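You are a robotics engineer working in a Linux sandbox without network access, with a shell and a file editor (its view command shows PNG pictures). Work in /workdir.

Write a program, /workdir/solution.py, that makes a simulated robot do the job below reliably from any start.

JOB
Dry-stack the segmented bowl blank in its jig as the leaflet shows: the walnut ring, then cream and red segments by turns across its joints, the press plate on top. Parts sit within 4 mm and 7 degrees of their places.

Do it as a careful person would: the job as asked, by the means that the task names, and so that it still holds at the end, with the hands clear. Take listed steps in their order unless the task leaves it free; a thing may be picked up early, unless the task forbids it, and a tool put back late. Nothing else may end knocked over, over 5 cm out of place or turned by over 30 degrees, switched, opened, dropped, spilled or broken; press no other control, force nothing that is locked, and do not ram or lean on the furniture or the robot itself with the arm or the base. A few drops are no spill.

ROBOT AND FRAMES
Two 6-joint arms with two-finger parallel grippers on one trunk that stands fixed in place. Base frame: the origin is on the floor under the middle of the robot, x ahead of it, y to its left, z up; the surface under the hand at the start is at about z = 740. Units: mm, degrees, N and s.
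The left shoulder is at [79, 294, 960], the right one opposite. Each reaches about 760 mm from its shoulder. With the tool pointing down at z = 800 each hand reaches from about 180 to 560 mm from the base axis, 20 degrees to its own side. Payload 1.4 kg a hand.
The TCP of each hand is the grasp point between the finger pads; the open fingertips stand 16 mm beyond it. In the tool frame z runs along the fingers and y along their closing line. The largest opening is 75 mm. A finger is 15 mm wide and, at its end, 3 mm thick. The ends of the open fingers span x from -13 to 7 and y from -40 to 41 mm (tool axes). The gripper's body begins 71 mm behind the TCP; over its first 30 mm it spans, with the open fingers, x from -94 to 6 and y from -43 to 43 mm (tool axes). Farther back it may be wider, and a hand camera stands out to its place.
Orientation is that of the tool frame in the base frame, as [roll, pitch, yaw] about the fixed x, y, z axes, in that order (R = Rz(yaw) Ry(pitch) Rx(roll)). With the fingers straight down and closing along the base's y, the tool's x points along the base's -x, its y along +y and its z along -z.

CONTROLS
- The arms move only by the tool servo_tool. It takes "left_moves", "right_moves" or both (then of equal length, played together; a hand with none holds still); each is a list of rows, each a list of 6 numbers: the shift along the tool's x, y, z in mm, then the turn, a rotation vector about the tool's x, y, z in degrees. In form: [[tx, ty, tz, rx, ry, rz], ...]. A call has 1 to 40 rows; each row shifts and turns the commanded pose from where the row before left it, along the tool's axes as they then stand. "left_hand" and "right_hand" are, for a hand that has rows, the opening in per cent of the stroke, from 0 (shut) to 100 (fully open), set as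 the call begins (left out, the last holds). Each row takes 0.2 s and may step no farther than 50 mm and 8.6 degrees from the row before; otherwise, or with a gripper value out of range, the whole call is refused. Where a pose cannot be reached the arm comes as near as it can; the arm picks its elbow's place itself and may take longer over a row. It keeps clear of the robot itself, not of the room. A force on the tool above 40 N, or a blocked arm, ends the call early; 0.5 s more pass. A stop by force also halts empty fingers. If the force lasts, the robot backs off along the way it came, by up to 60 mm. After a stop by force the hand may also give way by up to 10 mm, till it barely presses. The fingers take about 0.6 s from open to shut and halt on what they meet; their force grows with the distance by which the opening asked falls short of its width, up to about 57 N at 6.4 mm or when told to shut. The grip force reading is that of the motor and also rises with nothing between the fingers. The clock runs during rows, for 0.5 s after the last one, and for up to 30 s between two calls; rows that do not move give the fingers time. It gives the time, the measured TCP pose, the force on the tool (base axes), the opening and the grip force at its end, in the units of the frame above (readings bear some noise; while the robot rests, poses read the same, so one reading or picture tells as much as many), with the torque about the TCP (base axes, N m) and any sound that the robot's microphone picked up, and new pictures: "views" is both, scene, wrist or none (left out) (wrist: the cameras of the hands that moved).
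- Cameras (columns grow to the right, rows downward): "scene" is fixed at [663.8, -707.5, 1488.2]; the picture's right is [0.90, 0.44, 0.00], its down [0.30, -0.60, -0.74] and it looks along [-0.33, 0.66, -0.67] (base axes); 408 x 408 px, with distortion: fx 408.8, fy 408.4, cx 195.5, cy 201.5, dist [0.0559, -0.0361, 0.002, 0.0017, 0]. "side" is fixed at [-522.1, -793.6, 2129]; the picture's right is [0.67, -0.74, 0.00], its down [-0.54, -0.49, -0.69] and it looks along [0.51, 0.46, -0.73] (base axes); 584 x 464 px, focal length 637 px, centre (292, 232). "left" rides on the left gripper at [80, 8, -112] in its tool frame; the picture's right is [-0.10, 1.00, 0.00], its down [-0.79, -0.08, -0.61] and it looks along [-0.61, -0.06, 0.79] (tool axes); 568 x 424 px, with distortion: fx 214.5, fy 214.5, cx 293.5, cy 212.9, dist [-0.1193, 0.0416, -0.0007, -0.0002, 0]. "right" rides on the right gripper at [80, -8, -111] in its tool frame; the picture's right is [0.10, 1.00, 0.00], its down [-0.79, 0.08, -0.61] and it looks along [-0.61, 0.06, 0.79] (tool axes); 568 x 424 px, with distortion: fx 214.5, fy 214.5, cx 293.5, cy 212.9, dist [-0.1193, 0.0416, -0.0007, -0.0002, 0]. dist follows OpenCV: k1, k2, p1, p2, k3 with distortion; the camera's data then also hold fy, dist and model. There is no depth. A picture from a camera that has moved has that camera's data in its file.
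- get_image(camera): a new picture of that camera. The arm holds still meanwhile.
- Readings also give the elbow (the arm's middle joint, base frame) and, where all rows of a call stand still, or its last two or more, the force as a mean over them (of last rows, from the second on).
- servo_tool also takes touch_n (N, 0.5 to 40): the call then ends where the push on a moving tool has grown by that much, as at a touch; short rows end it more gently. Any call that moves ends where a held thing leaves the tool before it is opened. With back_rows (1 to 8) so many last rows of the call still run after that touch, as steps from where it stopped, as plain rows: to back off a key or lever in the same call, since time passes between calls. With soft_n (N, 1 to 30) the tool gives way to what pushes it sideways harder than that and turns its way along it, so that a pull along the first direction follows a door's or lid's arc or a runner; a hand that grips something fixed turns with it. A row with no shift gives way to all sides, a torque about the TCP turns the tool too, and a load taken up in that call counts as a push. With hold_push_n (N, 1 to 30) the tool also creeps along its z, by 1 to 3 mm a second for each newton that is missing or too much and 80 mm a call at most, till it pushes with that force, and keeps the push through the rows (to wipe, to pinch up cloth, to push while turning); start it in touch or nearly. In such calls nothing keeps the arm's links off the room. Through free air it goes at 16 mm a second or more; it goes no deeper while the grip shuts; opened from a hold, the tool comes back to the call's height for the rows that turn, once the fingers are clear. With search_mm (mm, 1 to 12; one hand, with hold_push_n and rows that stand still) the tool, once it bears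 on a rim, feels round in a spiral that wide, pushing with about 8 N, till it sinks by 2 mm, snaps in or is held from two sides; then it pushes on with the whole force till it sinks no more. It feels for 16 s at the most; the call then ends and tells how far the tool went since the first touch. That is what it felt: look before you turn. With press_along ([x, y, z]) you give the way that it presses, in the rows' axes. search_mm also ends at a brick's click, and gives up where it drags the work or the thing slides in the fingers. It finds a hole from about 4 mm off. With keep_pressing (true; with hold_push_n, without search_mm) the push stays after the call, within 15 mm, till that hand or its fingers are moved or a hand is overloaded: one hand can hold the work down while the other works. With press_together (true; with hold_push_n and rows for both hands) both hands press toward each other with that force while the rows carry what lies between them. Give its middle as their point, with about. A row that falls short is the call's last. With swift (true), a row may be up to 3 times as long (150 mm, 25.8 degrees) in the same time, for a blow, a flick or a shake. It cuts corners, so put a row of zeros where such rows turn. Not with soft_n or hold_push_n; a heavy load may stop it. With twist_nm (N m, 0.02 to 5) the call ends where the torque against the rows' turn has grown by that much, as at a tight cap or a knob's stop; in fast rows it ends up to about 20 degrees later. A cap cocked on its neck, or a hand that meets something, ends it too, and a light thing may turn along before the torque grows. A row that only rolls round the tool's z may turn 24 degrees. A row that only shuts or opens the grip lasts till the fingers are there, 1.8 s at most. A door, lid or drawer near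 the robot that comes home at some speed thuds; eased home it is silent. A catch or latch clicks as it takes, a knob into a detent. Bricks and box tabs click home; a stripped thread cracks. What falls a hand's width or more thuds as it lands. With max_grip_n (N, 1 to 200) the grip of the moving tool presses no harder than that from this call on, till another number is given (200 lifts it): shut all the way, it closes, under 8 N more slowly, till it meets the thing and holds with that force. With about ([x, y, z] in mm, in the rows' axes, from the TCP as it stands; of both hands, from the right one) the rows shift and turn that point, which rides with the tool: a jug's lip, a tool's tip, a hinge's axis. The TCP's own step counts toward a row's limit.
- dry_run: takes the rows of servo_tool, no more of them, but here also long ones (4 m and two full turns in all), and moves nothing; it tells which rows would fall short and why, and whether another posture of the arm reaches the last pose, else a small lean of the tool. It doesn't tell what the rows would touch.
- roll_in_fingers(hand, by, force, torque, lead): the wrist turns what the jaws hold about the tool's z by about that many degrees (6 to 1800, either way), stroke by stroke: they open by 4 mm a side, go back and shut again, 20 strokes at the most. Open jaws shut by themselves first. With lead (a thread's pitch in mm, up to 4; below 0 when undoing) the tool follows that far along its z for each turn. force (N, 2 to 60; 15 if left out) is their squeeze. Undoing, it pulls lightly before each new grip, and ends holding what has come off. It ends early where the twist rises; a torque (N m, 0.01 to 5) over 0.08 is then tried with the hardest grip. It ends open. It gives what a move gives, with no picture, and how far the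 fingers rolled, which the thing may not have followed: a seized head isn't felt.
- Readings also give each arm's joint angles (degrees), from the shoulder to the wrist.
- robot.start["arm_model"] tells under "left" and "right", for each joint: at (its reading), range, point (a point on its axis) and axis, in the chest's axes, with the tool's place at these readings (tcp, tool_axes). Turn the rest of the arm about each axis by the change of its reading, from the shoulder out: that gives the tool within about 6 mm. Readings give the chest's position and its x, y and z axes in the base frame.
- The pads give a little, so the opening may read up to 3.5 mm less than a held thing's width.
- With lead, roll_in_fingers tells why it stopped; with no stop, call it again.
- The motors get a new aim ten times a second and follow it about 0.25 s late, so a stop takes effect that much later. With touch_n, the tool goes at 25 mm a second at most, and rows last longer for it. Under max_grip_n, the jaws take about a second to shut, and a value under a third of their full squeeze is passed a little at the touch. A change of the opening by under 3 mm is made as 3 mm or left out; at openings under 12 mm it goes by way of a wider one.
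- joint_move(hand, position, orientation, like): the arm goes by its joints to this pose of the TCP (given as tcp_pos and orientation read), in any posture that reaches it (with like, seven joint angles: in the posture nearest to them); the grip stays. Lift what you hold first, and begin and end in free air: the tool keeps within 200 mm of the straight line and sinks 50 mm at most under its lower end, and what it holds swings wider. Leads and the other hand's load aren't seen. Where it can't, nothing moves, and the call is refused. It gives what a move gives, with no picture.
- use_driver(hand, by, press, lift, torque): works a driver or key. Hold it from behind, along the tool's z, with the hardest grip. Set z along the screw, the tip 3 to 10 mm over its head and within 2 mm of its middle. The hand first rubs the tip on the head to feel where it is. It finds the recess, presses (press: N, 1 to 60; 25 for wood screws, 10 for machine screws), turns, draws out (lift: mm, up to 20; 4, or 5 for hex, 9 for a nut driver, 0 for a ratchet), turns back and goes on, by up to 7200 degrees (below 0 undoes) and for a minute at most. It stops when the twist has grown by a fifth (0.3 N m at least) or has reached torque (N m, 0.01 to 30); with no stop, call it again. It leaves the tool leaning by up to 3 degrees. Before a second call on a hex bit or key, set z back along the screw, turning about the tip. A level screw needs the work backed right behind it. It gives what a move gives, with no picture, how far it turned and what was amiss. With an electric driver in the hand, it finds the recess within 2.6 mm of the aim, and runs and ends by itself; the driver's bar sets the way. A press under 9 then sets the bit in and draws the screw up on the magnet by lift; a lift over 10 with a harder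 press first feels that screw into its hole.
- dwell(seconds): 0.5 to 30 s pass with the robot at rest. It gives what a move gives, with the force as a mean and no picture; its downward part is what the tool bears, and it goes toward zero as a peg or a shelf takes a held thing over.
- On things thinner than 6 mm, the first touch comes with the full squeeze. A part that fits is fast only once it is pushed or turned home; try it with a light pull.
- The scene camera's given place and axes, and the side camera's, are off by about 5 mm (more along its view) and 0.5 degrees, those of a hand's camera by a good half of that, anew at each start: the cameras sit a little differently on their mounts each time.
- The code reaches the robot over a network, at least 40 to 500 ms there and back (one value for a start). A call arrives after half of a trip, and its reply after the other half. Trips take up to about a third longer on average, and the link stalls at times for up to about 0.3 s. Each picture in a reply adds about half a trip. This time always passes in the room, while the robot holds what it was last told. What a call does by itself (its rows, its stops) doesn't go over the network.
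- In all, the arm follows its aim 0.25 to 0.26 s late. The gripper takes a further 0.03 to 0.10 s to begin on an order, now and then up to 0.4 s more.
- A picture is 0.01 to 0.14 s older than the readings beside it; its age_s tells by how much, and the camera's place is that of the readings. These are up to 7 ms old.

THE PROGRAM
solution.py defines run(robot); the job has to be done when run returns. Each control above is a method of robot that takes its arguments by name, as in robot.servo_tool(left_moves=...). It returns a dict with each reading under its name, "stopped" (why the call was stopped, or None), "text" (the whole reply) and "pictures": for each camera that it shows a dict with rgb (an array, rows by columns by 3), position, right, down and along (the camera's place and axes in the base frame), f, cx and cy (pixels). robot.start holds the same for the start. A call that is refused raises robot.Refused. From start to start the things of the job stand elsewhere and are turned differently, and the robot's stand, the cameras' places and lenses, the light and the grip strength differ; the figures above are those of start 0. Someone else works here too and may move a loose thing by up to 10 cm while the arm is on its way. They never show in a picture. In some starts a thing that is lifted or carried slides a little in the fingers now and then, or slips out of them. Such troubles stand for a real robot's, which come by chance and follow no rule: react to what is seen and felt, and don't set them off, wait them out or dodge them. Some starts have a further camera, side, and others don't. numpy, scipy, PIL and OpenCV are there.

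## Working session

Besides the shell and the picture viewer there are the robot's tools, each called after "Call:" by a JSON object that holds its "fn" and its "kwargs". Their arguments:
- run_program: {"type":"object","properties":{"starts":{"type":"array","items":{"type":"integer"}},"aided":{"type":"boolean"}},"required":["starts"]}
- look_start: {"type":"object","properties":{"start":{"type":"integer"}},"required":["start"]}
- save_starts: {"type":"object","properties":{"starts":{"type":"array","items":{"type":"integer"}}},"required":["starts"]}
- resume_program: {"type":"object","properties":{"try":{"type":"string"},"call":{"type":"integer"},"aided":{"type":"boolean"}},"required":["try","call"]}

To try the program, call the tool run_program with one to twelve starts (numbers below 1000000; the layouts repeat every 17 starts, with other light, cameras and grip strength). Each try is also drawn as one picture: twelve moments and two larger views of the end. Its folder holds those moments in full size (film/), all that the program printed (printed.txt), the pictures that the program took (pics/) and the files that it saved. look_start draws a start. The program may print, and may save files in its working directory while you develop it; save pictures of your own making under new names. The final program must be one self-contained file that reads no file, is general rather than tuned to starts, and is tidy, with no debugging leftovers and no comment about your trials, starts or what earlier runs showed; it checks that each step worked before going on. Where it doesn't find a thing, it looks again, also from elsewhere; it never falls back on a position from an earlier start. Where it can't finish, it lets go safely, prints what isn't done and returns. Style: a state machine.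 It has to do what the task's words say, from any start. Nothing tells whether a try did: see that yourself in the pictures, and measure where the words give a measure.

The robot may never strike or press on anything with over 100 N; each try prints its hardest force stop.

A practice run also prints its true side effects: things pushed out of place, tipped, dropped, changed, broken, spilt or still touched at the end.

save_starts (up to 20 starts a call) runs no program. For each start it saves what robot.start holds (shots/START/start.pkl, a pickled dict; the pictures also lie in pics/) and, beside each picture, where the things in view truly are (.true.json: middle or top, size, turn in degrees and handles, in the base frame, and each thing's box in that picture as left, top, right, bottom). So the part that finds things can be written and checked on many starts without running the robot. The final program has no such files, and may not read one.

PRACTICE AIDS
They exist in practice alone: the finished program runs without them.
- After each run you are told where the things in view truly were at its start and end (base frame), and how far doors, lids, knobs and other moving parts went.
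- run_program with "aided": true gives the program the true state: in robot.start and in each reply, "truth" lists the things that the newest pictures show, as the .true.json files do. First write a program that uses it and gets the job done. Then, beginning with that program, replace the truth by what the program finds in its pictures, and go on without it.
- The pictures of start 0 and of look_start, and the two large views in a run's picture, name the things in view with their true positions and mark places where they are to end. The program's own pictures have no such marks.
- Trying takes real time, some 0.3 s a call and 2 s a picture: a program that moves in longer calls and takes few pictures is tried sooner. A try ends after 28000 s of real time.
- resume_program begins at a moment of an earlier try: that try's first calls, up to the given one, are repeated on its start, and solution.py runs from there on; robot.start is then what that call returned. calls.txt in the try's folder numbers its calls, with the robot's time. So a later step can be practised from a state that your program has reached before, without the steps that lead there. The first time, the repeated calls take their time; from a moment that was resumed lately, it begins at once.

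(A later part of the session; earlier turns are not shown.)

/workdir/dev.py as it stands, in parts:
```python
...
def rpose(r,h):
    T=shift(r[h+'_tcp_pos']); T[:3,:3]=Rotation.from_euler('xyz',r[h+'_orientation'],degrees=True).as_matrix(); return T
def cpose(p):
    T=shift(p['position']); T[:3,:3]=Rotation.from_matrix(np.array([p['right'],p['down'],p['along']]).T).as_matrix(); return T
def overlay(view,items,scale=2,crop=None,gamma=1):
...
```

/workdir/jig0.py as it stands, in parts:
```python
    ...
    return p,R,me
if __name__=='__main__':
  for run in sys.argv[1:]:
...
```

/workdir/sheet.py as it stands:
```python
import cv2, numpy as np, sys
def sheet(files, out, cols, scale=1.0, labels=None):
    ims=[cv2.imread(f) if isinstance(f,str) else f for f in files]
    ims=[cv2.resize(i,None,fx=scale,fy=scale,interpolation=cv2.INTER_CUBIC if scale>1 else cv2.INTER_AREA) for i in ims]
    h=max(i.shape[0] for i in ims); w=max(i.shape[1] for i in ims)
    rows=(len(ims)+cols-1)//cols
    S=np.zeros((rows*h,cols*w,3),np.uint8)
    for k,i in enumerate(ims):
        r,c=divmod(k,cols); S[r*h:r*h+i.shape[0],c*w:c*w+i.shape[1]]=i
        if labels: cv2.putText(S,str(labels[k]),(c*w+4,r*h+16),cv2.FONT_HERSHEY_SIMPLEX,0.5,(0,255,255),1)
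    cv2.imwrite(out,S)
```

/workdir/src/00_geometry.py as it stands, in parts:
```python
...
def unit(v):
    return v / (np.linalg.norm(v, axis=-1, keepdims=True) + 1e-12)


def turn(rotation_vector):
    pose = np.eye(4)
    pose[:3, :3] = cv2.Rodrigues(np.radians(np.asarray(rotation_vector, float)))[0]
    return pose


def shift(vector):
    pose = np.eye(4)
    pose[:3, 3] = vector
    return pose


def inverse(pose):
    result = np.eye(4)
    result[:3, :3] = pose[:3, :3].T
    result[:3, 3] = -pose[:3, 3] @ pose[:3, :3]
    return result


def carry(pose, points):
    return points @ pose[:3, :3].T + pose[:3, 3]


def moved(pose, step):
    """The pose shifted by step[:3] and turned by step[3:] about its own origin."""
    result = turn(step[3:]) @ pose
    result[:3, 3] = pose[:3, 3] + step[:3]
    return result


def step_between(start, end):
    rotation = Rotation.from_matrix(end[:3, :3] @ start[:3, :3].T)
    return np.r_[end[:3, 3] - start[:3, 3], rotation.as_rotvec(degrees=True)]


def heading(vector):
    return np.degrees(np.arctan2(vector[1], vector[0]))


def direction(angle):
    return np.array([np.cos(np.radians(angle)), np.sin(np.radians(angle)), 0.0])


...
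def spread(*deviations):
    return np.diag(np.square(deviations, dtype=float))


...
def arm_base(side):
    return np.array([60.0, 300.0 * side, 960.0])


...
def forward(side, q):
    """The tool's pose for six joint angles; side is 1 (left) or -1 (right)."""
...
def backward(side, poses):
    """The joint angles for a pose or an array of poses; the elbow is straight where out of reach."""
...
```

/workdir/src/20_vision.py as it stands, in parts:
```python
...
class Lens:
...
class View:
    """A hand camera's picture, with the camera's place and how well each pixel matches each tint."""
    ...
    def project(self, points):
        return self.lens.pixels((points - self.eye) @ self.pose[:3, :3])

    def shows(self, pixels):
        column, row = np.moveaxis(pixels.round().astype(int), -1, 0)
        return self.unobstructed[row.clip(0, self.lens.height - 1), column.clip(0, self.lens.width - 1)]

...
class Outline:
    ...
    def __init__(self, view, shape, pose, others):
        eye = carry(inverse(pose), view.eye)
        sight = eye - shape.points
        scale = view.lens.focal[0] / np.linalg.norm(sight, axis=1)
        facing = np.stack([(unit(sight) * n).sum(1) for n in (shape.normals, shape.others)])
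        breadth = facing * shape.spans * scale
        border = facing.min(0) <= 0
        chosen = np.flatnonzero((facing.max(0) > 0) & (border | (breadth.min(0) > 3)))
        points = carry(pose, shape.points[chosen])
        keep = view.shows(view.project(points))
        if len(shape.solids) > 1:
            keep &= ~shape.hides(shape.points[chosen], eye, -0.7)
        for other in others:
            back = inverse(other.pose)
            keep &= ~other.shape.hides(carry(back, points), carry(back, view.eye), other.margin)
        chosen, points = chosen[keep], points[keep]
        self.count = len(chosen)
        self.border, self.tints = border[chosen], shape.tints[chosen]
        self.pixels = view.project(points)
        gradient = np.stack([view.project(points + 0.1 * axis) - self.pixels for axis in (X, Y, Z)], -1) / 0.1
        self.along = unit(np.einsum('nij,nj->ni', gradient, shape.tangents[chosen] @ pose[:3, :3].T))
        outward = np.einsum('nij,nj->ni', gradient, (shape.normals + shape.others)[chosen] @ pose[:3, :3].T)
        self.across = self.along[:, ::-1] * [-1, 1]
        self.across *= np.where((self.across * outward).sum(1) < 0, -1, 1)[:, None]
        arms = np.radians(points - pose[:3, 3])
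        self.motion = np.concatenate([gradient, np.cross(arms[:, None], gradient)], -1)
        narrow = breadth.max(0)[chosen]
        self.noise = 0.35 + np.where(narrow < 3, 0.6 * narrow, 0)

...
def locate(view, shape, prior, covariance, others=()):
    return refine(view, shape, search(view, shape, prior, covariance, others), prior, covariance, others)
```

```bash
cd /workdir && cat > src/30_calibration.py <<'E'


# ------------------------------------------------------------- calibration

NOMINAL_TABLE = 740.0
JOINT_PLAY = np.array([0.14, 0.06, 0.06, 0.08, 0.08, 0.08])


class Calibration:
    """How an arm and its camera truly lie: joint offsets, sag under weight, and the camera's mount."""

    DEVIATIONS = np.r_[[2.5] * 6, [0.5] * 4, [2.0] * 3, [0.25] * 3]

    def __init__(self, side, given_mount):
        self.side, self.given_mount = side, given_mount
        self.values = np.zeros(16)
        self.mount_prior = np.zeros(6), np.diag(1 / self.DEVIATIONS[10:])

    def correction(self, q):
        sines = np.sin(np.radians([q[1], q[1] + q[2] - 14, q[1] + q[2] + q[3], q[4] - 90]))
        return self.values[:6] + np.r_[0, self.values[6:10] * (sines - [0.6, 0.8, 0, 0]), 0]

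    def tool(self, q):
        return forward(self.side, q + self.correction(q))

    def joints(self, pose):
        """The joint readings at which the tool truly has this pose."""
        true = backward(self.side, pose)
        return true - self.correction(true - self.correction(true))

    @property
    def mount(self):
        return moved(self.given_mount, self.values[10:])

    def prior_residuals(self):
        mean, root = self.mount_prior
        return np.r_[self.values[:10] / self.DEVIATIONS[:10], root @ (self.values[10:] - mean)]

    def jacobian(self, q, ahead=np.eye(4)):
        """How a frame that rides on the tool moves for a degree of each joint."""
        here = self.tool(q) @ ahead
        return np.array([step_between(here, self.tool(q + 0.01 * e) @ ahead) / 0.01 for e in np.eye(6)]).T


class Sighting:
    """The jig's pose before one arm's camera."""

    def __init__(self, calibration, q, view, fit):
        self.calibration, self.q = calibration, q
        self.jig = inverse(view.pose) @ fit.pose
        play = calibration.jacobian(q, calibration.mount @ self.jig) * JOINT_PLAY
        doubt = np.linalg.inv(fit.information + 1e-4 * np.eye(6)) + play @ play.T + spread(.2, .2, .4, .1, .1, .1)
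        self.root = np.linalg.inv(np.linalg.cholesky(doubt))

    @property
    def pose(self):
        return self.calibration.tool(self.q) @ self.calibration.mount @ self.jig


def tempered(residuals, limit):
    return residuals / np.sqrt(1 + np.sum(residuals ** 2, -1, keepdims=True) / limit ** 2)


def calibrate(calibrations, sightings):
    """Makes the jig lie level and, unless it was moved, in one place. Returns the table's height."""
    size = len(Calibration.DEVIATIONS)
    first_place = 2 * size + 1

    def residuals(unknowns, slack):
        for k, calibration in enumerate(calibrations):
            calibration.values = unknowns[k * size:(k + 1) * size].copy()
        table, places = unknowns[2 * size], unknowns[first_place:].reshape(-1, 3)
        misses = [s.root @ step_between(shift([x, y, table + JIG_HEIGHT]) @ turn(yaw * Z), s.pose)
                  for s, (x, y, yaw) in zip(sightings, places)]
        return np.concatenate([*(c.prior_residuals() for c in calibrations), [(table - NOMINAL_TABLE) / 2],
                               tempered(np.array(misses), 6 + 10 * slack).ravel(),
                               tempered(np.diff(places, axis=0) / slack, 5).ravel()])

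    poses = [s.pose for s in sightings]
    yaws = np.unwrap([heading(pose[:3, 0]) for pose in poses], period=360)
    unknowns = np.concatenate([*(c.values for c in calibrations), [NOMINAL_TABLE],
                               *([*pose[:2, 3], yaw] for pose, yaw in zip(poses, yaws))])
    for slack in (4.0, 1.0, 0.3):
        unknowns = least_squares(residuals, unknowns, args=(slack,), max_nfev=6, x_scale='jac').x
    residuals(unknowns, slack)
    return unknowns[2 * size]
E
cat >> dev.py <<'E'
def load_run(run,use=None,verbose=False):
    """calibrated views of a probe log"""
    L=[l for l in pickle.load(open(f'runs/{run}/log.pkl','rb')) if l[4]['pictures']]; lens={}; cal={}; S=[]; D=[]; n={'left':0,'right':0}
    for l in L:
        h=l[0]; r=l[4]; p=r['pictures'][h]; T=rpose(r,h); side=1 if h=='left' else -1
        if h not in lens:
            lens[h]=Lens(p); ms=[inverse(rpose(m[4],h))@cpose(m[4]['pictures'][h]) for m in L if m[0]==h]
            cal[h]=Calibration(side,moved(ms[0],np.mean([step_between(ms[0],m) for m in ms],0)))
        q=backward(side,T); D.append((h,q,r)); n[h]+=1
        v=View(p['rgb'],lens[h],cal[h].tool(q),cal[h].mount,r[h+'_gripper_width'],740)
        J=[t for t in r['truth'] if t['name']=='ring jig']
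        if not J or (use and n[h]>use): continue
        f=locate(v,SHAPES['jig'],shift([*J[0]['centre'][:2],758])@turn(J[0]['yaw']*Z),spread(15,15,12,3,3,5))
        if f.count>90 and f.support>.85: S.append(Sighting(cal[h],q,v,f)); S[-1].truth=J[0]
    t0=time.time(); table=calibrate([cal['left'],cal['right']],S)
    if verbose:
        print(run,len(S),'table',round(table,1),'t',round(time.time()-t0,1))
        for h in cal:
            E=np.array([step_between(shift([*s.truth['centre'][:2],table+18])@turn(s.truth['yaw']*Z),s.pose) for s in S if s.calibration is cal[h]])
            print('  ',h[0],cal[h].values,'\n       err mean',E.mean(0),'sd',E.std(0))
    return D,cal,lens,table
def views_of(D,cal,lens,table):
    for h,q,r in D: yield h,r,View(r['pictures'][h]['rgb'],lens[h],cal[h].tool(q),cal[h].mount,r[h+'_gripper_width'],table)
E
cat > /tmp/a.py <<'E'
import sys; sys.path.insert(0,'/workdir')
from dev import *
for run in ['004_start1','004_start6','004_start12']+[f'008_start{i}' for i in (1,4,7,9,10,11,13,14)]:
    D,cal,lens,table=load_run(run,verbose=True)
    pickle.dump(({h:(c.values,c.given_mount) for h,c in cal.items()},table),open(f'runs/{run}/cal.pkl','wb'))
E
python /tmp/a.py
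```

```text
004_start1 44 table 744.7 t 15.5
   l [ 0.34  0.26  0.49 -0.09 -0.46  0.3  -0.58  0.08  0.32 -0.31  1.39  1.16  4.3   0.02  0.19 -0.04] 
       err mean [-3.74 -5.25  0.   -0.01  0.02 -0.15] sd [0.58 1.2  0.49 0.1  0.12 0.22]
   r [-1.23  0.36  0.5   2.71  0.93  3.55 -0.27 -0.03  0.57 -0.41  1.86 -0.4  -0.8  -0.24 -0.01  0.05] 
       err mean [-3.86 -5.57  0.01  0.    0.03 -0.68] sd [1.14 1.22 0.75 0.1  0.13 0.16]
004_start6 44 table 742.1 t 16.5
   l [ 0.84 -0.43  1.86 -1.23  2.31 -4.44 -0.1  -0.11  0.78 -0.3   1.03  0.46 -0.19 -0.17 -0.08  0.03] 
       err mean [-4.83  4.38  0.   -0.02  0.07 -0.3 ] sd [0.71 1.05 0.64 0.13 0.19 0.22]
   r [-0.76  1.28 -0.05  1.36 -1.85 -0.9  -0.17 -0.12  0.74 -0.68 -3.16  0.28  2.48  0.05  0.25 -0.01] 
       err mean [-5.62  3.84 -0.    0.02  0.01  0.21] sd [1.21 0.99 0.85 0.12 0.2  0.21]
004_start12 44 table 741.1 t 16.1
   l [-1.12  0.19  1.05 -2.7  -0.03  1.68 -0.16  0.08  0.51 -0.5  -1.71 -0.09  4.7  -0.15 -0.17 -0.02] 
       err mean [ 9.56  3.33  0.01 -0.    0.03  0.86] sd [0.56 0.77 0.42 0.12 0.16 0.2 ]
   r [ 0.85  1.36 -0.38 -3.36  1.44  0.18 -0.34 -0.17  0.29 -0.34  0.81  1.85  2.83 -0.52 -0.06 -0.06] 
       err mean [9.66 3.42 0.02 0.02 0.06 0.89] sd [0.86 0.93 0.93 0.17 0.15 0.2 ]
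008_start1 16 table 744.9 t 2.9
   l [ 0.15  0.13  0.89  0.08 -0.66  0.49 -0.21 -0.18 -0.08 -0.07  2.52  1.93  3.29 -0.   -0.22 -0.06] 
       err mean [-6.17 -3.09 -0.21 -0.14  0.21  0.25] sd [0.93 0.78 1.2  0.15 0.08 0.15]
   r [-0.81  0.76 -0.05  2.86  0.8   3.74  0.1   0.09  0.92  0.04  2.74 -0.22 -1.93 -0.17 -0.33  0.04] 
       err mean [-6.96 -3.64  0.12 -0.02  0.12 -0.54] sd [0.93 1.94 0.98 0.12 0.11 0.2 ]
008_start4 16 table 744.5 t 3.0
   l [-0.54  0.24  0.93  0.31  1.37 -1.72 -0.08  0.26 -0.16 -0.02 -1.46  1.5   2.75  0.09 -0.01 -0.04] 
       err mean [-4.02  7.02 -0.04 -0.12  0.15  1.09] sd [0.95 0.77 0.99 0.35 0.15 0.41]
   r [ 1.38  0.92  0.07 -1.72  0.49 -0.58  0.23  0.05 -0.04 -0.02  1.57 -1.02 -1.31 -0.11 -0.03  0.03] 
       err mean [-4.59  6.47  0.16  0.06  0.23  1.81] sd [1.37 1.13 1.08 0.06 0.12 0.34]
008_start7 16 table 742.3 t 3.0
   l [-0.7  -0.08  1.33 -1.18 -2.29 -1.84 -0.16 -0.05  0.1  -0.08 -1.51  1.19 -0.19 -0.1  -0.39 -0.03] 
       err mean [-2.34 -0.85 -0.17 -0.17  0.15 -0.36] sd [0.79 0.65 1.13 0.11 0.14 0.25]
   r [-0.    1.11 -0.17  1.28  1.72  5.13  0.07 -0.01  0.39 -0.01 -0.62  1.06  0.26  0.05 -0.27  0.02] 
       err mean [-2.6  -1.18  0.53 -0.06 -0.03 -1.09] sd [0.64 1.52 1.06 0.15 0.23 0.32]
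008_start9 16 table 745.4 t 2.8
   l [-3.76  0.36  1.12  4.93  1.34  0.01 -0.2   0.12 -0.01 -0.06 -2.79  1.3   4.66  0.02 -0.07 -0.05] 
       err mean [-15.32  18.57   0.02   0.     0.11   4.81] sd [0.79 0.6  0.64 0.19 0.22 0.17]
   r [ 3.92  1.75 -0.99 -3.35  0.01  0.16  0.56 -0.03  0.8  -0.02 -0.89 -0.73 -1.7   0.05 -0.35  0.03] 
       err mean [-16.07  18.44  -0.44   0.12   0.23   4.23] sd [0.74 1.29 1.67 0.2  0.25 0.36]
008_start10 16 table 743.7 t 2.7
   l [-1.12  0.65  0.38  1.18  0.58  1.61  0.3   0.28  0.28 -0.06  3.9  -1.58  0.65 -0.05 -0.64  0.05] 
       err mean [-2.49  6.52 -0.39 -0.17  0.28  1.14] sd [1.05 1.4  2.17 0.21 0.16 0.16]
   r [ 1.4   0.91 -0.38 -0.77  1.34  1.1   0.13  0.27  0.42 -0.01 -0.16  1.12 -1.22 -0.18 -0.19 -0.03] 
       err mean [-2.86  7.48  0.03  0.04  0.05  1.01] sd [1.03 0.84 0.59 0.06 0.16 0.24]
008_start11 17 table 742.2 t 3.4
   l [-2.24 -0.02  1.09  0.44 -1.99 -0.56 -0.15 -0.27  0.22 -0.08  4.54  1.21 -2.23  0.12 -0.28 -0.03] 
       err mean [-2.61  7.16 -0.21 -0.12  0.25  1.61] sd [0.79 0.86 1.24 0.22 0.13 0.22]
   r [ 1.42  1.12 -0.4  -0.79  2.29  4.71  0.07 -0.17  0.62 -0.01  1.73  0.67 -3.81 -0.05 -0.12  0.02] 
       err mean [-2.86  6.98 -0.    0.02  0.09  0.62] sd [0.8  1.36 1.29 0.08 0.15 0.42]
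008_start13 14 table 740.1 t 2.3
   l [-0.6   0.74  0.31 -0.31 -0.9  -3.84  0.4  -0.04  0.16 -0.07  0.93 -1.1  -0.73  0.18 -0.14  0.08] 
       err mean [-1.04  2.78 -0.12 -0.17  0.21 -0.3 ] sd [0.99 1.45 1.8  0.17 0.16 0.29]
   r [ 0.2   1.65 -0.63 -0.55 -0.01  0.07  0.22  0.    0.39  0.02 -0.85  2.33 -1.93  0.06 -0.05 -0.08] 
       err mean [-1.37  3.03  0.14 -0.02  0.05  0.37] sd [0.61 1.6  0.49 0.1  0.12 0.9 ]
008_start14 16 table 742.8 t 3.0
   l [ 0.34 -0.34  1.53 -4.17 -1.66  0.7   0.44  0.28  0.26 -0.12  2.22  2.1  -2.26  0.04 -0.51 -0.07] 
       err mean [ 5.53 -8.93 -0.7  -0.33  0.17 -0.97] sd [1.14 0.77 2.19 0.21 0.23 0.25]
   r [-0.8   1.38 -0.14  0.33  1.94  2.79  0.03  0.11  0.08 -0.01  0.16 -0.14  4.56  0.23 -0.12  0.03] 
       err mean [ 5.01 -7.79 -0.07  0.01  0.03 -1.68] sd [0.86 1.58 0.62 0.13 0.17 0.22]
```

```bash
cd /workdir && cat >> dev.py <<'E'
KIND={'walnut segment':'walnut','maple segment':'cream','padauk segment':'red','ring jig':'jig'}
def load_cal(run,name='cal.pkl'):
    L=[l for l in pickle.load(open(f'runs/{run}/log.pkl','rb')) if l[4]['pictures']]
    C,table=pickle.load(open(f'runs/{run}/{name}','rb')); cal={};lens={};D=[]
    for l in L:
        h=l[0]; r=l[4]; side=1 if h=='left' else -1
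        if h not in lens: lens[h]=Lens(r['pictures'][h]); cal[h]=Calibration(side,C[h][1]); cal[h].values=C[h][0]
        D.append((h,backward(side,rpose(r,h)),r))
    return D,cal,lens,table
E
cat > /tmp/a.py <<'E'
import sys; sys.path.insert(0,'/workdir')
from dev import *
from multiprocessing import Pool
cv2.setNumThreads(1)
def job(run):
    D,cal,lens,table=load_cal(run); OBS=[]; ims=[]; lab=[]; G=None
    for k,(h,r,v) in enumerate(views_of(D,cal,lens,table)):
        for t in r['truth']:
            kind=KIND[t['name']]; c=np.array(t['centre'])
            if t['tilt']>2: continue
            if kind=='jig':
                P=shift([c[0],c[1],758])@turn(t['yaw']*Z); f=locate(v,SHAPES['jig'],P,spread(15,15,5,1,1,5))
                if f.count>120 and G is None: G=moved(P,step_between(P,f.pose)*[1,1,1,0,0,1])@inverse(P)
                if f.count<60: continue
            else:
                if G is None: continue
                u=v.project(carry(G,c))
                if not v.shows(u) or np.linalg.norm(v.eye-c)>380: continue
                fs=[locate(v,SHAPES[kind],G@shift(c)@turn((t['yaw']+a)*Z),spread(7,7,4,1.5,1.5,3)) for a in(0,180)]
                f=max(fs,key=lambda f:f.support); P=shift(c)@turn((t['yaw']+180*fs.index(f))*Z)
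                if f.count<20: continue
                ims.append(overlay(v,[(SHAPES[kind],f.pose)],2,(v.project(f.pose[:3,3]),45))); lab.append(f'{f.support:.2f} {min(g.support for g in fs):.2f} {fs.index(f)}')
            OBS.append(dict(k=k,h=h,q=D[k][1],kind=kind,true=P,cam=inverse(v.pose)@f.pose,support=f.support,count=f.count,info=f.information,campose=v.pose,pose=f.pose,cov=f.covariance))
    pickle.dump(OBS,open(f'runs/{run}/obs.pkl','wb'))
    return [(i,l) for i,l in zip(ims,lab)]
runs=['004_start1','004_start6','004_start12']+[f'008_start{i}' for i in (1,4,7,9,10,11,13,14)]
with Pool(2) as p: R=sum(p.map(job,runs),[])
print(len(R)); R=R[::len(R)//54][:54]
sheet([r[0] for r in R],'v/a.png',9,1,[r[1] for r in R])
E
export OMP_NUM_THREADS=1; time python /tmp/a.py
```

```text
820
real	0m45.467s
user	1m27.985s
sys	0m1.109s
```

View /workdir/v/a.png

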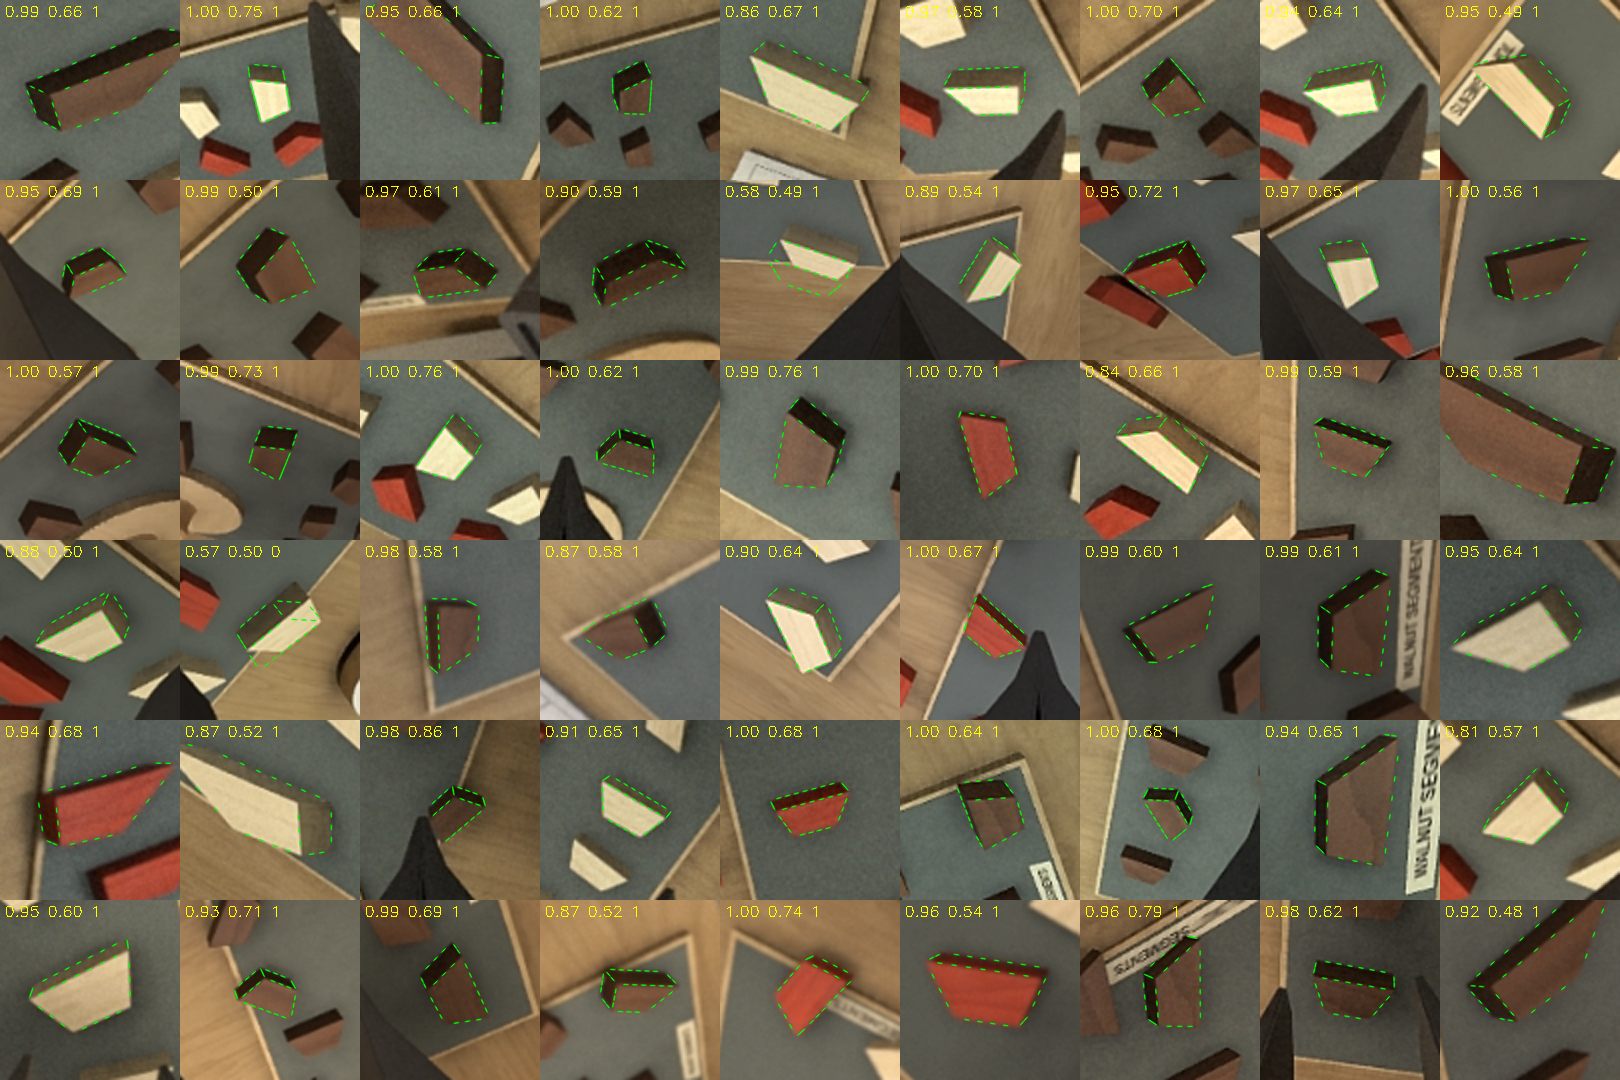

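```bash
cd /workdir && cat > struct_fit.py <<'E'
import sys; sys.path.insert(0,'/workdir')
from dev import *
runs=['004_start1','004_start6','004_start12']+[f'008_start{i}' for i in (1,4,7,9,10,11,13,14)]
# linear model: residual = A x ; per-arm params + shared ones
def feats(side,q):
    s=lambda a:np.sin(np.radians(a))
    r1=264*s(q[1]); r2=252*s(q[1]+q[2]-13.8); T=forward(side,q); base=arm_base(side); e=direction(-side*q[0])
    com=carry(T,np.array([-35,0,-95.]))-base; rc=com@e-20
    t1=(1.47*r1/2+.98*(r1+r2/2)+.87*(r1+r2+37*s(q[1]+q[2]+q[3]))+.75*rc)*9.81e-3
    t2=(.98*r2/2+.87*(r2+37*s(q[1]+q[2]+q[3]))+.75*(rc-r1))*9.81e-3
    t3=(.87*37*s(q[1]+q[2]+q[3])+.75*(rc-r1-r2))*9.81e-3
    t4=.75*(com@np.cross(Z,e))*9.81e-3*side
    return np.array([t1,t2,t3,t4])
if __name__=='__main__':
  rows=[];rhs=[];meta=[]; NP=12; NS=10; N=len(runs)*2*NP+NS
  for ri,run in enumerate(runs):
    C,table=pickle.load(open(f'runs/{run}/cal.pkl','rb'))
    for o in pickle.load(open(f'runs/{run}/obs.pkl','rb')):
        if o['support']<.85: continue
        h=o['h']; side=1 if h=='left' else -1; c=Calibration(side,C[h][1]); v=C[h][0].copy(); v[6:10]=0
        def f(v): c.values=v; return step_between(o['true'],c.tool(o['q'])@c.mount@o['cam'])
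        e=f(v); idx=[0,1,2,3,4,5,10,11,12,13,14,15]; J=np.array([(f(v+.01*np.eye(16)[i])-e)/.01 for i in idx]).T
        A=np.zeros((6,N)); b=(ri*2+(side<0))*NP; A[:,b:b+NP]=J; t=feats(side,o['q'])
        A[:,-NS:-NS+4]=J[:,1:5]*t
        if o['kind']=='jig': A[2,-6]=-1
        ray=o['pose'][:3,3]-o['campose'][:3,3]
        A[:3,-5+['jig','walnut','cream','red'].index(o['kind'])]=ray/100
        A[:3,-1]=unit(ray)*(o['kind']!='jig')*(ray@ray)/1e4/10
        play=J[:,:6]*JOINT_PLAY; cov=np.linalg.inv(o['info']+1e-4*np.eye(6))+play@play.T+spread(.35,.35,.35,.1,.1,.3)
        W=np.linalg.inv(np.linalg.cholesky(cov)); rows.append(W@A); rhs.append(W@(J@v[idx]-e)); meta.append((run,h,o['kind'],np.linalg.inv(W),o))
  A=np.array(rows); b=np.array(rhs)
  for mask in([1,1,1,1,1,1,1,1,1,1],[1,1,1,1,1,1,1,1,1,0],[0,0,1,1,1,1,1,1,1,0],[0,0,0,0,1,1,1,1,1,0]):
    pr=np.r_[np.tile([2.5]*6+[2.5]*3+[.3]*3,len(runs)*2),np.array(mask)*5+1e-6]; w=np.ones(len(A))
    for it in range(5):
        Aw=(A*w[:,None,None]).reshape(-1,N); H=Aw.T@Aw+np.diag(1/pr**2); x=np.linalg.solve(H,Aw.T@(b*w[:,None]).ravel()); r=A@x-b; w=1/np.sqrt(1+(r**2).sum(1)/12)
    print('shared',x[-NS:].round(3),'+-',np.sqrt(np.diag(np.linalg.inv(H)))[-NS:],'chi',np.median((r**2).sum(1)))
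    P=x[:-NS].reshape(-1,NP); print('  mean',P.mean(0),'\n  sd',P.std(0))
    for kind in('jig','walnut','cream','red'):
        E=np.array([m[3]@ri for m,ri in zip(meta,r) if m[2]==kind]); print('  ',kind,len(E),np.median(E,0),1.48*np.median(np.abs(E),0))
    if mask[-1]==0 and mask[0]==1: print(P); pickle.dump((runs,P,x[-NS:]),open('struct.pkl','wb'))
E
OMP_NUM_THREADS=2 python struct_fit.py
```

```text
shared [-0.01  0.03  0.48 -0.26  7.47 -0.02 -0.42  0.25 -0.76  1.34] +- [0.   0.03 0.06 0.17 0.12 0.05 0.23 0.22 0.25 0.69] chi 6.287907247866192
  mean [-0.01  0.97 -0.61  0.41  0.13  0.61 -0.27  0.66 -1.   -0.05 -0.06 -0.  ] 
  sd [0.9  1.24 1.56 2.33 1.38 2.26 2.55 1.28 3.36 0.22 0.32 0.05]
   jig 274 [-0.18 -0.23  0.08 -0.05  0.15  0.09] [1.19 1.83 1.15 0.21 0.29 0.36]
   walnut 400 [-0.42  0.59  0.32  0.26  0.03  0.01] [1.8  2.45 2.02 0.7  0.79 0.52]
   cream 277 [-0.18 -0.28  0.44 -0.25 -0.12  0.03] [1.41 2.11 1.89 0.5  0.65 0.45]
   red 89 [-0.6  -0.37  0.89 -0.16 -0.15  0.08] [1.38 1.97 2.76 0.66 0.68 0.54]
shared [-0.01  0.03  0.47 -0.24  7.49 -0.02  0.01  0.68 -0.32  0.  ] +- [0.   0.03 0.06 0.17 0.12 0.05 0.06 0.06 0.1  0.  ] chi 6.338026861492937
  mean [-0.01  0.97 -0.61  0.4   0.13  0.61 -0.28  0.66 -1.07 -0.05 -0.06 -0.  ] 
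  sd [0.9  1.24 1.56 2.33 1.38 2.26 2.55 1.28 3.35 0.22 0.33 0.05]
   jig 274 [-0.18 -0.24  0.08 -0.05  0.16  0.09] [1.18 1.82 1.16 0.21 0.29 0.36]
   walnut 400 [-0.45  0.54  0.38  0.26  0.03  0.01] [1.77 2.45 1.99 0.7  0.79 0.52]
   cream 277 [-0.17 -0.3   0.46 -0.25 -0.12  0.03] [1.38 2.15 1.86 0.5  0.65 0.45]
   red 89 [-0.63 -0.4   0.75 -0.16 -0.15  0.08] [1.36 2.03 2.77 0.66 0.68 0.54]
[[-0.6   0.44  0.01  0.19 -0.47 -0.09  0.98  1.34  2.68  0.14  0.28 -0.04]
 [-1.18  2.51 -2.7   3.63  0.96  2.71  0.31  0.02 -5.94 -0.52  0.08  0.04]
 [ 0.95  0.68 -0.77  0.31  2.28 -3.89  0.91  1.21 -0.91 -0.25  0.06  0.02]
 [-1.66  1.02 -0.26  1.59 -2.   -1.72 -4.47  0.82  0.26 -0.07  0.51 -0.04]
 [ 0.32 -0.82  2.19 -2.82 -0.05  2.11 -3.3   0.21 -0.7  -0.23 -0.06 -0.04]
 [ 1.54 -0.59  1.35 -3.02  1.45  1.7   1.35  1.79  3.45 -0.12 -0.06 -0.03]
 [-0.44  1.16 -0.9   0.66 -0.78  0.26  1.91  1.66  2.01  0.01 -0.04 -0.05]
 [-0.73  1.86 -2.29  3.6   0.89  3.2  -2.44  0.13 -3.58 -0.07  0.11  0.05]
 [ 0.27  0.98 -1.07  1.68  0.71 -1.86 -4.   -0.16  4.86 -0.01 -0.11  0.02]
 [ 0.41  0.5   0.07 -1.06  0.38 -0.36  2.89 -0.77 -0.4  -0.06 -0.26  0.01]
 [-0.96  0.4  -0.21 -0.28 -2.55 -1.93 -2.56  0.14 -2.23 -0.3  -0.19  0.02]
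 [-0.28  1.44 -1.69  2.05  1.49  4.44 -2.36  1.62 -0.45  0.13  0.04  0.02]
 [ 2.12  5.19 -4.94  5.89  0.74  1.5  -2.93  0.42  2.01 -0.45  0.42 -0.04]
 [ 1.2   0.37  0.85 -3.13 -0.27  1.2   2.12 -1.24 -0.45  0.01 -0.72  0.05]
 [-0.28  1.55 -1.76  2.33  0.35  1.47  0.3  -1.66  0.45 -0.01 -0.55  0.03]
 [ 0.46  0.65 -0.38 -0.35  1.26  1.19  0.28  1.15 -2.59 -0.2  -0.28 -0.02]
 [-0.85  0.84 -0.72  1.09 -2.13 -0.67  1.01  0.61 -5.58  0.16  0.02 -0.01]
 [ 0.7   0.8  -0.08 -0.59  2.24  4.8   2.6  -0.06 -7.7  -0.17 -0.22  0.07]
 [-0.19  0.74 -0.67  0.35 -1.08 -3.64 -0.4  -0.73 -3.47  0.19  0.12  0.07]
 [-0.43  1.32 -0.87 -0.01 -0.57 -0.17 -2.49  2.61 -4.71  0.14  0.2  -0.08]
 [-0.61 -1.21  2.4  -3.96 -1.73  0.77  5.8   4.18 -4.5   0.18 -0.83 -0.13]
 [ 0.07  1.44 -1.03  0.77  1.66  2.32 -1.6   1.28  3.84  0.39  0.21 -0.  ]]
shared [-0.    0.    0.52 -0.32  7.48 -0.01  0.    0.68 -0.3   0.  ] +- [0.   0.   0.05 0.16 0.12 0.05 0.05 0.06 0.1  0.  ] chi 6.299221366097882
  mean [-0.01  0.78 -0.44  0.42  0.13  0.61 -0.35  0.67 -0.82 -0.05 -0.04 -0.  ] 
  sd [0.9  1.25 1.56 2.33 1.38 2.26 2.53 1.29 3.32 0.22 0.32 0.05]
   jig 274 [-0.18 -0.23  0.06 -0.05  0.14  0.09] [1.18 1.8  1.18 0.22 0.3  0.36]
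   walnut 400 [-0.47  0.55  0.4   0.25  0.03  0.01] [1.79 2.45 2.   0.69 0.8  0.52]
   cream 277 [-0.18 -0.26  0.47 -0.24 -0.12  0.03] [1.41 2.15 1.92 0.49 0.65 0.45]
   red 89 [-0.63 -0.4   0.82 -0.15 -0.18  0.07] [1.38 1.94 2.83 0.68 0.75 0.54]
shared [-0.    0.    0.    0.    7.49 -0.05  0.02  0.7  -0.18  0.  ] +- [0.   0.   0.   0.   0.12 0.05 0.05 0.06 0.1  0.  ] chi 6.498623395591491
  mean [-0.01  0.95 -0.31  0.24  0.13  0.59 -0.45  0.66 -2.45 -0.04 -0.06 -0.  ] 
  sd [0.9  1.24 1.58 2.37 1.39 2.26 2.53 1.32 3.42 0.22 0.33 0.05]
   jig 274 [-0.23 -0.23  0.06 -0.05  0.16  0.08] [1.21 1.77 1.2  0.23 0.32 0.35]
   walnut 400 [-0.57  0.56  0.43  0.26  0.1  -0.  ] [1.78 2.51 2.05 0.7  0.78 0.52]
   cream 277 [-0.14 -0.34  0.37 -0.27 -0.12  0.02] [1.43 1.94 1.84 0.53 0.66 0.45]
   red 89 [-0.63 -0.55  0.9  -0.16 -0.15  0.07] [1.36 1.93 2.8  0.65 0.71 0.54]
```

```bash
cd /workdir && cat > struct_fit2.py <<'E'
from struct_fit import *
DATA=[]
for ri,run in enumerate(runs):
    C,table=pickle.load(open(f'runs/{run}/cal.pkl','rb'))
    L=[l for l in pickle.load(open(f'runs/{run}/log.pkl','rb')) if l[4]['pictures']]
    for o in pickle.load(open(f'runs/{run}/obs.pkl','rb')):
        if o['support']<.85: continue
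        h=o['h']; side=1 if h=='left' else -1; c=Calibration(side,C[h][1]); v=C[h][0].copy(); v[6:10]=0
        def f(v): c.values=v; return step_between(o['true'],c.tool(o['q'])@c.mount@o['cam'])
        e=f(v); idx=[0,1,2,3,4,5,10,11,12,13,14,15]; J=np.array([(f(v+.01*np.eye(16)[i])-e)/.01 for i in idx]).T
        l=L[o['k']]; DATA.append((ri*2+(side<0),side,o,J,J@v[idx]-e,np.clip((l[2]-l[3])/.15,-1,1)))
def solve(opts):
    rows=[];rhs=[];Ws=[]
    for a,side,o,J,b,dirn in DATA:
        t=feats(side,o['q']); per=[J]; pp=[[2.5]*6+[2.5]*3+[.3]*3]; sh=[J[:,3:5]*t[2:],-np.eye(6)[:,2:3]*(o['kind']=='jig')]; sp=[[5,5],[10]]
        ray=o['pose'][:3,3]-o['campose'][:3,3]; S=np.zeros((6,5)); S[:3,['jig','walnut','cream','red'].index(o['kind'])]=ray/100
        if o['kind']!='jig': S[:3,4]=o['true'][:3,1]
        sh.append(S); sp.append([3]*5)
        if 'base' in opts: per.append(np.eye(6)[:,:3]); pp.append([4]*3)
        if 'tilt' in opts:
            r=o['true'][:3,3]-arm_base(side); per.append(np.array([np.r_[np.cross(np.radians(ax),r),ax] for ax in(X,Y)]).T); pp.append([.5]*2)
        if 'gain' in opts: per.append(J[:,:6]*(o['q']-[10,30,90,50,90,0])/100); pp.append([2]*6)
        if 'dir' in opts: per.append(J[:,:6]*dirn); pp.append([.3]*6)
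        if 'flex' in opts: per.append(J[:,1:5]*(t-[8,4,0,0])); pp.append([.2,.3,.5,.5])
        per=np.hstack(per); sh=np.hstack(sh); NP=per.shape[1]; NS=sh.shape[1]; N=22*NP+NS
        A=np.zeros((6,N)); A[:,a*NP:(a+1)*NP]=per; A[:,-NS:]=sh
        play=J[:,:6]*JOINT_PLAY; cov=np.linalg.inv(o['info']+1e-4*np.eye(6))+play@play.T+spread(.35,.35,.35,.1,.1,.3)
        W=np.linalg.inv(np.linalg.cholesky(cov)); rows.append(W@A); rhs.append(W@b); Ws.append(np.linalg.inv(W))
    A=np.array(rows); b=np.array(rhs); pr=np.r_[np.tile(np.concatenate(pp),22),np.concatenate(sp)]; w=np.ones(len(A))
    for it in range(4):
        Aw=(A*w[:,None,None]).reshape(-1,N); H=Aw.T@Aw+np.diag(1/pr**2); x=np.linalg.solve(H,Aw.T@(b*w[:,None]).ravel()); r=A@x-b; w=1/np.sqrt(1+(r**2).sum(1)/12)
    P=x[:-NS].reshape(-1,NP); print(opts,'shared',x[-NS:],'chi',np.median((r**2).sum(1)).round(2),'\n  mean',P.mean(0),'\n  sd  ',P.std(0))
    E=np.einsum('nij,nj->ni',np.array(Ws),r); jig=np.array([d[2]['kind']=='jig' for d in DATA]); print('   jig',1.48*np.median(np.abs(E[jig]),0),'seg',1.48*np.median(np.abs(E[~jig]),0))
    return P,x[-NS:],E
for opts in([],['base'],['base','tilt'],['gain'],['dir'],['flex'],['base','tilt','dir'],['gain','dir'],['base','tilt','dir','gain','flex']): solve(opts)
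E
OMP_NUM_THREADS=2 python struct_fit2.py
```

```text
[] shared [ 0.52 -0.33  7.42  0.03  0.    0.66 -0.3  -0.24] chi 6.23 
  mean [-0.    0.78 -0.42  0.41  0.13  0.61 -0.3   0.66 -0.85 -0.05 -0.05 -0.  ] 
  sd   [0.91 1.26 1.55 2.31 1.38 2.26 2.51 1.28 3.31 0.22 0.32 0.05]
   jig [1.21 1.85 1.19 0.22 0.3  0.37] seg [1.59 2.24 2.   0.6  0.75 0.5 ]
['base'] shared [ 0.45 -0.78  7.51 -0.02  0.05  0.73 -0.17 -0.03] chi 3.68 
  mean [-0.05  0.26  0.44  0.14  0.14  0.54  0.5   0.81 -0.56 -0.01 -0.11 -0.01  3.62 -0.56  0.7 ] 
  sd   [0.44 0.51 0.67 2.23 1.39 2.42 2.4  1.05 3.19 0.18 0.25 0.05 8.67 2.49 2.38]
   jig [0.94 1.13 0.87 0.19 0.29 0.35] seg [1.05 1.35 1.71 0.59 0.69 0.49]
['base', 'tilt'] shared [ 0.42 -0.78  7.45  0.    0.1   0.74 -0.06 -0.04] chi 3.14 
  mean [-0.07  0.61  0.34  0.14 -0.14  0.57 -0.03  0.66 -0.06 -0.02 -0.02 -0.    2.39 -0.6   0.29 -0.03 -0.62] 
  sd   [0.43 0.32 0.57 2.23 1.35 2.41 2.13 1.07 2.79 0.16 0.18 0.05 8.6  2.12 2.3  0.23 0.3 ]
   jig [0.89 1.13 0.63 0.16 0.16 0.34] seg [1.02 1.3  1.53 0.56 0.75 0.49]
['gain'] shared [ 0.81  0.09  7.61 -0.01  0.04  0.71 -0.22 -0.06] chi 4.7 
  mean [ 0.07  0.83 -0.52  0.37  0.16  0.61  0.17  0.81 -0.98 -0.04 -0.09 -0.01 -1.31 -0.24  0.27  0.31 -0.76 -0.38] 
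  sd   [0.69 1.44 1.83 2.44 1.39 2.28 2.27 1.16 2.89 0.19 0.21 0.05 1.88 1.5  0.59 0.61 0.96 0.43]
   jig [1.18 1.24 0.87 0.21 0.28 0.42] seg [1.33 1.61 1.88 0.61 0.73 0.59]
['dir'] shared [ 0.49 -0.55  7.46  0.03  0.07  0.69 -0.32 -0.11] chi 4.27 
  mean [-0.01  0.78 -0.47  0.55  0.12  0.6  -0.61  0.75 -0.43 -0.   -0.17 -0.01 -0.16 -0.05  0.01 -0.04  0.14 -0.07] 
  sd   [0.94 1.24 1.57 2.57 1.33 2.24 2.99 1.58 3.49 0.24 0.33 0.06 0.11 0.08 0.09 0.1  0.39 0.13]
   jig [0.87 1.14 0.83 0.21 0.25 0.38] seg [1.16 1.75 1.92 0.61 0.77 0.49]
['flex'] shared [ 0.5  -0.68  7.41  0.09  0.08  0.69 -0.26 -0.25] chi 5.74 
  mean [-0.    0.77 -0.47  0.4   0.14  0.62 -0.1   0.7  -0.85 -0.05 -0.05 -0.   -0.03  0.04  0.   -0.  ] 
  sd   [0.9  1.67 1.96 2.41 1.37 2.25 1.98 1.2  3.2  0.21 0.22 0.05 0.12 0.23 0.34 0.32]
   jig [1.17 1.74 0.93 0.22 0.31 0.36] seg [1.59 2.23 1.85 0.6  0.76 0.5 ]
['base', 'tilt', 'dir'] shared [ 0.39 -0.62  7.51  0.    0.13  0.76 -0.02 -0.02] chi 2.15 
  mean [-0.1   0.73  0.12  0.23 -0.16  0.55 -0.2   0.66 -0.54 -0.03 -0.03 -0.    1.81 -0.43 -0.26 -0.06 -0.63 -0.14 -0.06 -0.02 -0.02 -0.05 -0.05] 
  sd   [0.4  0.32 0.5  2.23 1.33 2.38 1.88 1.13 2.71 0.16 0.17 0.05 8.49 2.14 2.18 0.25 0.29 0.04 0.03 0.04 0.04 0.03 0.05]
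   jig [0.42 0.42 0.38 0.15 0.14 0.33] seg [0.82 1.17 1.55 0.58 0.73 0.46]
['gain', 'dir'] shared [ 0.63 -0.56  7.55  0.    0.02  0.75 -0.2  -0.07] chi 3.52 
  mean [ 0.01  0.74 -0.36  0.32  0.16  0.59 -0.32  0.9  -0.89 -0.02 -0.09 -0.01 -1.01 -0.17 -0.04  0.21 -0.41 -0.54 -0.13 -0.04  0.01 -0.03  0.03  0.1 ] 
  sd   [0.7  1.43 1.8  2.55 1.35 2.23 2.21 1.26 2.73 0.2  0.2  0.05 1.82 1.25 0.79 0.68 0.57 1.03 0.07 0.08 0.1  0.11 0.14 0.42]
   jig [0.75 0.74 0.62 0.21 0.25 0.4 ] seg [1.05 1.39 1.85 0.61 0.72 0.57]
['base', 'tilt', 'dir', 'gain', 'flex'] shared [ 0.24 -0.23  7.52 -0.03  0.13  0.75 -0.04 -0.01] chi 1.97 
  mean [ 0.    0.61  0.24  0.17 -0.14  0.56 -0.31  0.64 -0.49 -0.04 -0.04 -0.    1.96 -0.44 -0.05 -0.08 -0.59 -0.27 -0.28 -0.29 -0.22 -0.26 -0.12 -0.14 -0.07 -0.01 -0.04 -0.05 -0.02  0.02  0.01  0.   -0.  ] 
  sd   [0.43 0.4  0.56 2.16 1.34 2.38 1.87 1.17 2.09 0.15 0.14 0.05 8.45 2.11 1.77 0.26 0.3  0.46 0.55 0.36 0.5  0.3  0.14 0.04 0.03 0.04 0.04 0.03 0.06 0.04 0.08 0.23 0.07]
   jig [0.39 0.39 0.34 0.15 0.13 0.32] seg [0.75 1.14 1.52 0.57 0.75 0.45]
```

```bash
cd /workdir && sed -i '$d' struct_fit2.py && cat > /tmp/a.py <<'E'
import sys; sys.path.insert(0,'/workdir')
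from struct_fit2 import *
P,S,E=solve(['base','tilt','dir'])
for i,p in enumerate(P): print(runs[i//2],'LR'[i%2],p[:6],p[6:9],p[12:15],p[15:17])
st=pickle.load(open('shots/9/start.pkl','rb')); print(st['chest position'],st['chest axes'])
L=pickle.load(open('runs/008_start9/log.pkl','rb'))
for l in L[::5]: print(l[4]['chest position'],l[4]['chest axes'])
pickle.dump((runs,P,S),open('struct.pkl','wb'))
E
OMP_NUM_THREADS=2 python /tmp/a.py
```

```text
['base', 'tilt', 'dir'] shared [ 0.39 -0.62  7.51  0.    0.13  0.76 -0.02 -0.02] chi 2.15 
  mean [-0.1   0.73  0.12  0.23 -0.16  0.55 -0.2   0.66 -0.54 -0.03 -0.03 -0.    1.81 -0.43 -0.26 -0.06 -0.63 -0.14 -0.06 -0.02 -0.02 -0.05 -0.05] 
  sd   [0.4  0.32 0.5  2.23 1.33 2.38 1.88 1.13 2.71 0.16 0.17 0.05 8.49 2.14 2.18 0.25 0.29 0.04 0.03 0.04 0.04 0.03 0.05]
   jig [0.42 0.42 0.38 0.15 0.14 0.33] seg [0.82 1.17 1.55 0.58 0.73 0.46]
004_start1 L [-0.24  0.64  0.23  0.26 -0.85  0.25] [0.63 1.51 2.12] [ 1.71  2.31 -1.4 ] [ 0.09 -0.58]
004_start1 R [-0.25  0.66 -0.06  2.94  0.64  3.6 ] [ 1.39 -0.23 -3.02] [10.23 -1.04  0.75] [-0.2  -0.27]
004_start6 L [ 0.25  0.68  1.18 -0.89  1.6  -4.53] [ 0.81  0.9  -1.79] [ 1.62 -5.76  2.59] [ 0.17 -1.08]
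004_start6 R [-0.63  0.39 -0.13  1.84 -2.53 -0.76] [-3.21  0.73  1.04] [ 7.88 -4.06  0.19] [-0.66 -0.28]
004_start12 L [-0.15  0.02  0.91 -2.38 -0.53  1.73] [-2.17  0.06  2.99] [-5.64  1.53  3.12] [ 0.4 -0.3]
004_start12 R [ 0.04  1.39 -0.77 -2.95  0.56  0.51] [0.25 1.93 0.43] [-14.13   0.06   2.39] [-0.42 -0.88]
008_start1 L [-0.16  0.64  0.2   0.53 -0.94  0.44] [1.1  1.48 3.14] [ 3.09  2.52 -1.1 ] [ 0.1  -0.68]
008_start1 R [-0.2   0.64 -0.32  3.5   0.14  3.64] [ 1.29  0.25 -4.21] [11.82 -0.88 -4.73] [-0.15 -0.72]
008_start4 L [ 0.09  1.01  0.3   1.2   0.98 -2.04] [-1.65  2.02  2.86] [ 6.1  -3.59 -2.64] [-0.16 -1.18]
008_start4 R [ 0.11  0.85 -0.11 -1.16  0.05 -0.44] [ 1.36 -0.69  0.51] [-4.5  -0.6   0.58] [-0.08 -0.65]
008_start7 L [-0.88  0.53  0.54 -0.67 -2.55 -1.86] [-3.12  0.46 -2.09] [0.19 0.18 0.47] [ 0.16 -0.57]
008_start7 R [ 0.02  0.98 -0.55  1.79  1.08  4.78] [-0.85  1.54  0.1 ] [ 5.16 -0.43  0.96] [-0.27 -0.4 ]
008_start9 L [ 0.48  0.52  0.33  5.76  1.23 -0.23] [-3.65  0.76  3.23] [24.74 -0.07 -3.58] [-0.1  -0.28]
008_start9 R [ 0.28  1.22 -0.38 -3.28 -0.75  0.72] [-1.05 -1.37 -2.26] [-12.65  -1.82  -1.85] [-0.32 -0.85]
008_start10 L [-0.07  1.06  0.04  1.66  0.14  1.55] [ 2.7  -1.88 -1.29] [ 6.77  0.42 -3.36] [ 0.12 -1.09]
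008_start10 R [ 0.23  0.81 -0.28 -0.49  1.05  1.04] [-0.56  1.35 -2.05] [-2.22  0.74  1.06] [-0.07 -0.31]
008_start11 L [-0.68  0.64  0.78  0.67 -2.17 -0.51] [ 3.3   1.09 -4.08] [5.84 2.7  0.31] [-0.11 -0.96]
008_start11 R [ 0.64  0.68  0.18 -0.69  1.62  4.79] [ 1.15  0.95 -5.28] [-1.42 -1.68  0.57] [-0.29 -0.7 ]
008_start13 L [-0.53  0.95 -0.24  0.18 -1.14 -3.89] [ 0.07 -0.97 -1.57] [ 0.19 -2.46  1.62] [ 0.15 -0.58]
008_start13 R [-0.36  1.16 -0.04 -0.24 -0.8  -0.05] [-2.6   2.27 -2.3 ] [ 0.54 -0.21  1.2 ] [-0.16 -0.65]
008_start14 L [-0.58  0.2   1.04 -3.82 -2.02  0.85] [ 1.1   2.23 -2.82] [-11.27   2.3    1.05] [ 0.37 -0.84]
008_start14 R [ 0.44  0.47 -0.19  1.33  1.7   2.56] [-0.64  0.12  4.38] [ 5.7   0.3  -3.88] [ 0.05 -0.11]
[0.2, 0.0, 960.0] [[1.0, -0.0002, 0.0], [0.0002, 1.0, 0.0], [0.0, 0.0, 1.0]]
[0.2, 0.0, 960.0] [[1.0, -0.0001, 0.0], [0.0001, 1.0, 0.0], [0.0, 0.0, 1.0]]
[0.2, 0.0, 960.0] [[1.0, 0.0, 0.0], [0.0, 1.0, 0.0], [0.0, 0.0, 1.0]]
[0.2, 0.0, 960.0] [[1.0, 0.0, 0.0], [0.0, 1.0, 0.0], [0.0, 0.0, 1.0]]
[0.2, 0.0, 960.0] [[1.0, 0.0, 0.0], [0.0, 1.0, 0.0], [0.0, 0.0, 1.0]]
[0.2, 0.0, 960.0] [[1.0, 0.0, 0.0], [0.0, 1.0, 0.0], [0.0, 0.0, 1.0]]
[0.2, 0.0, 960.0] [[1.0, 0.0, 0.0], [0.0, 1.0, 0.0], [0.0, 0.0, 1.0]]
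```

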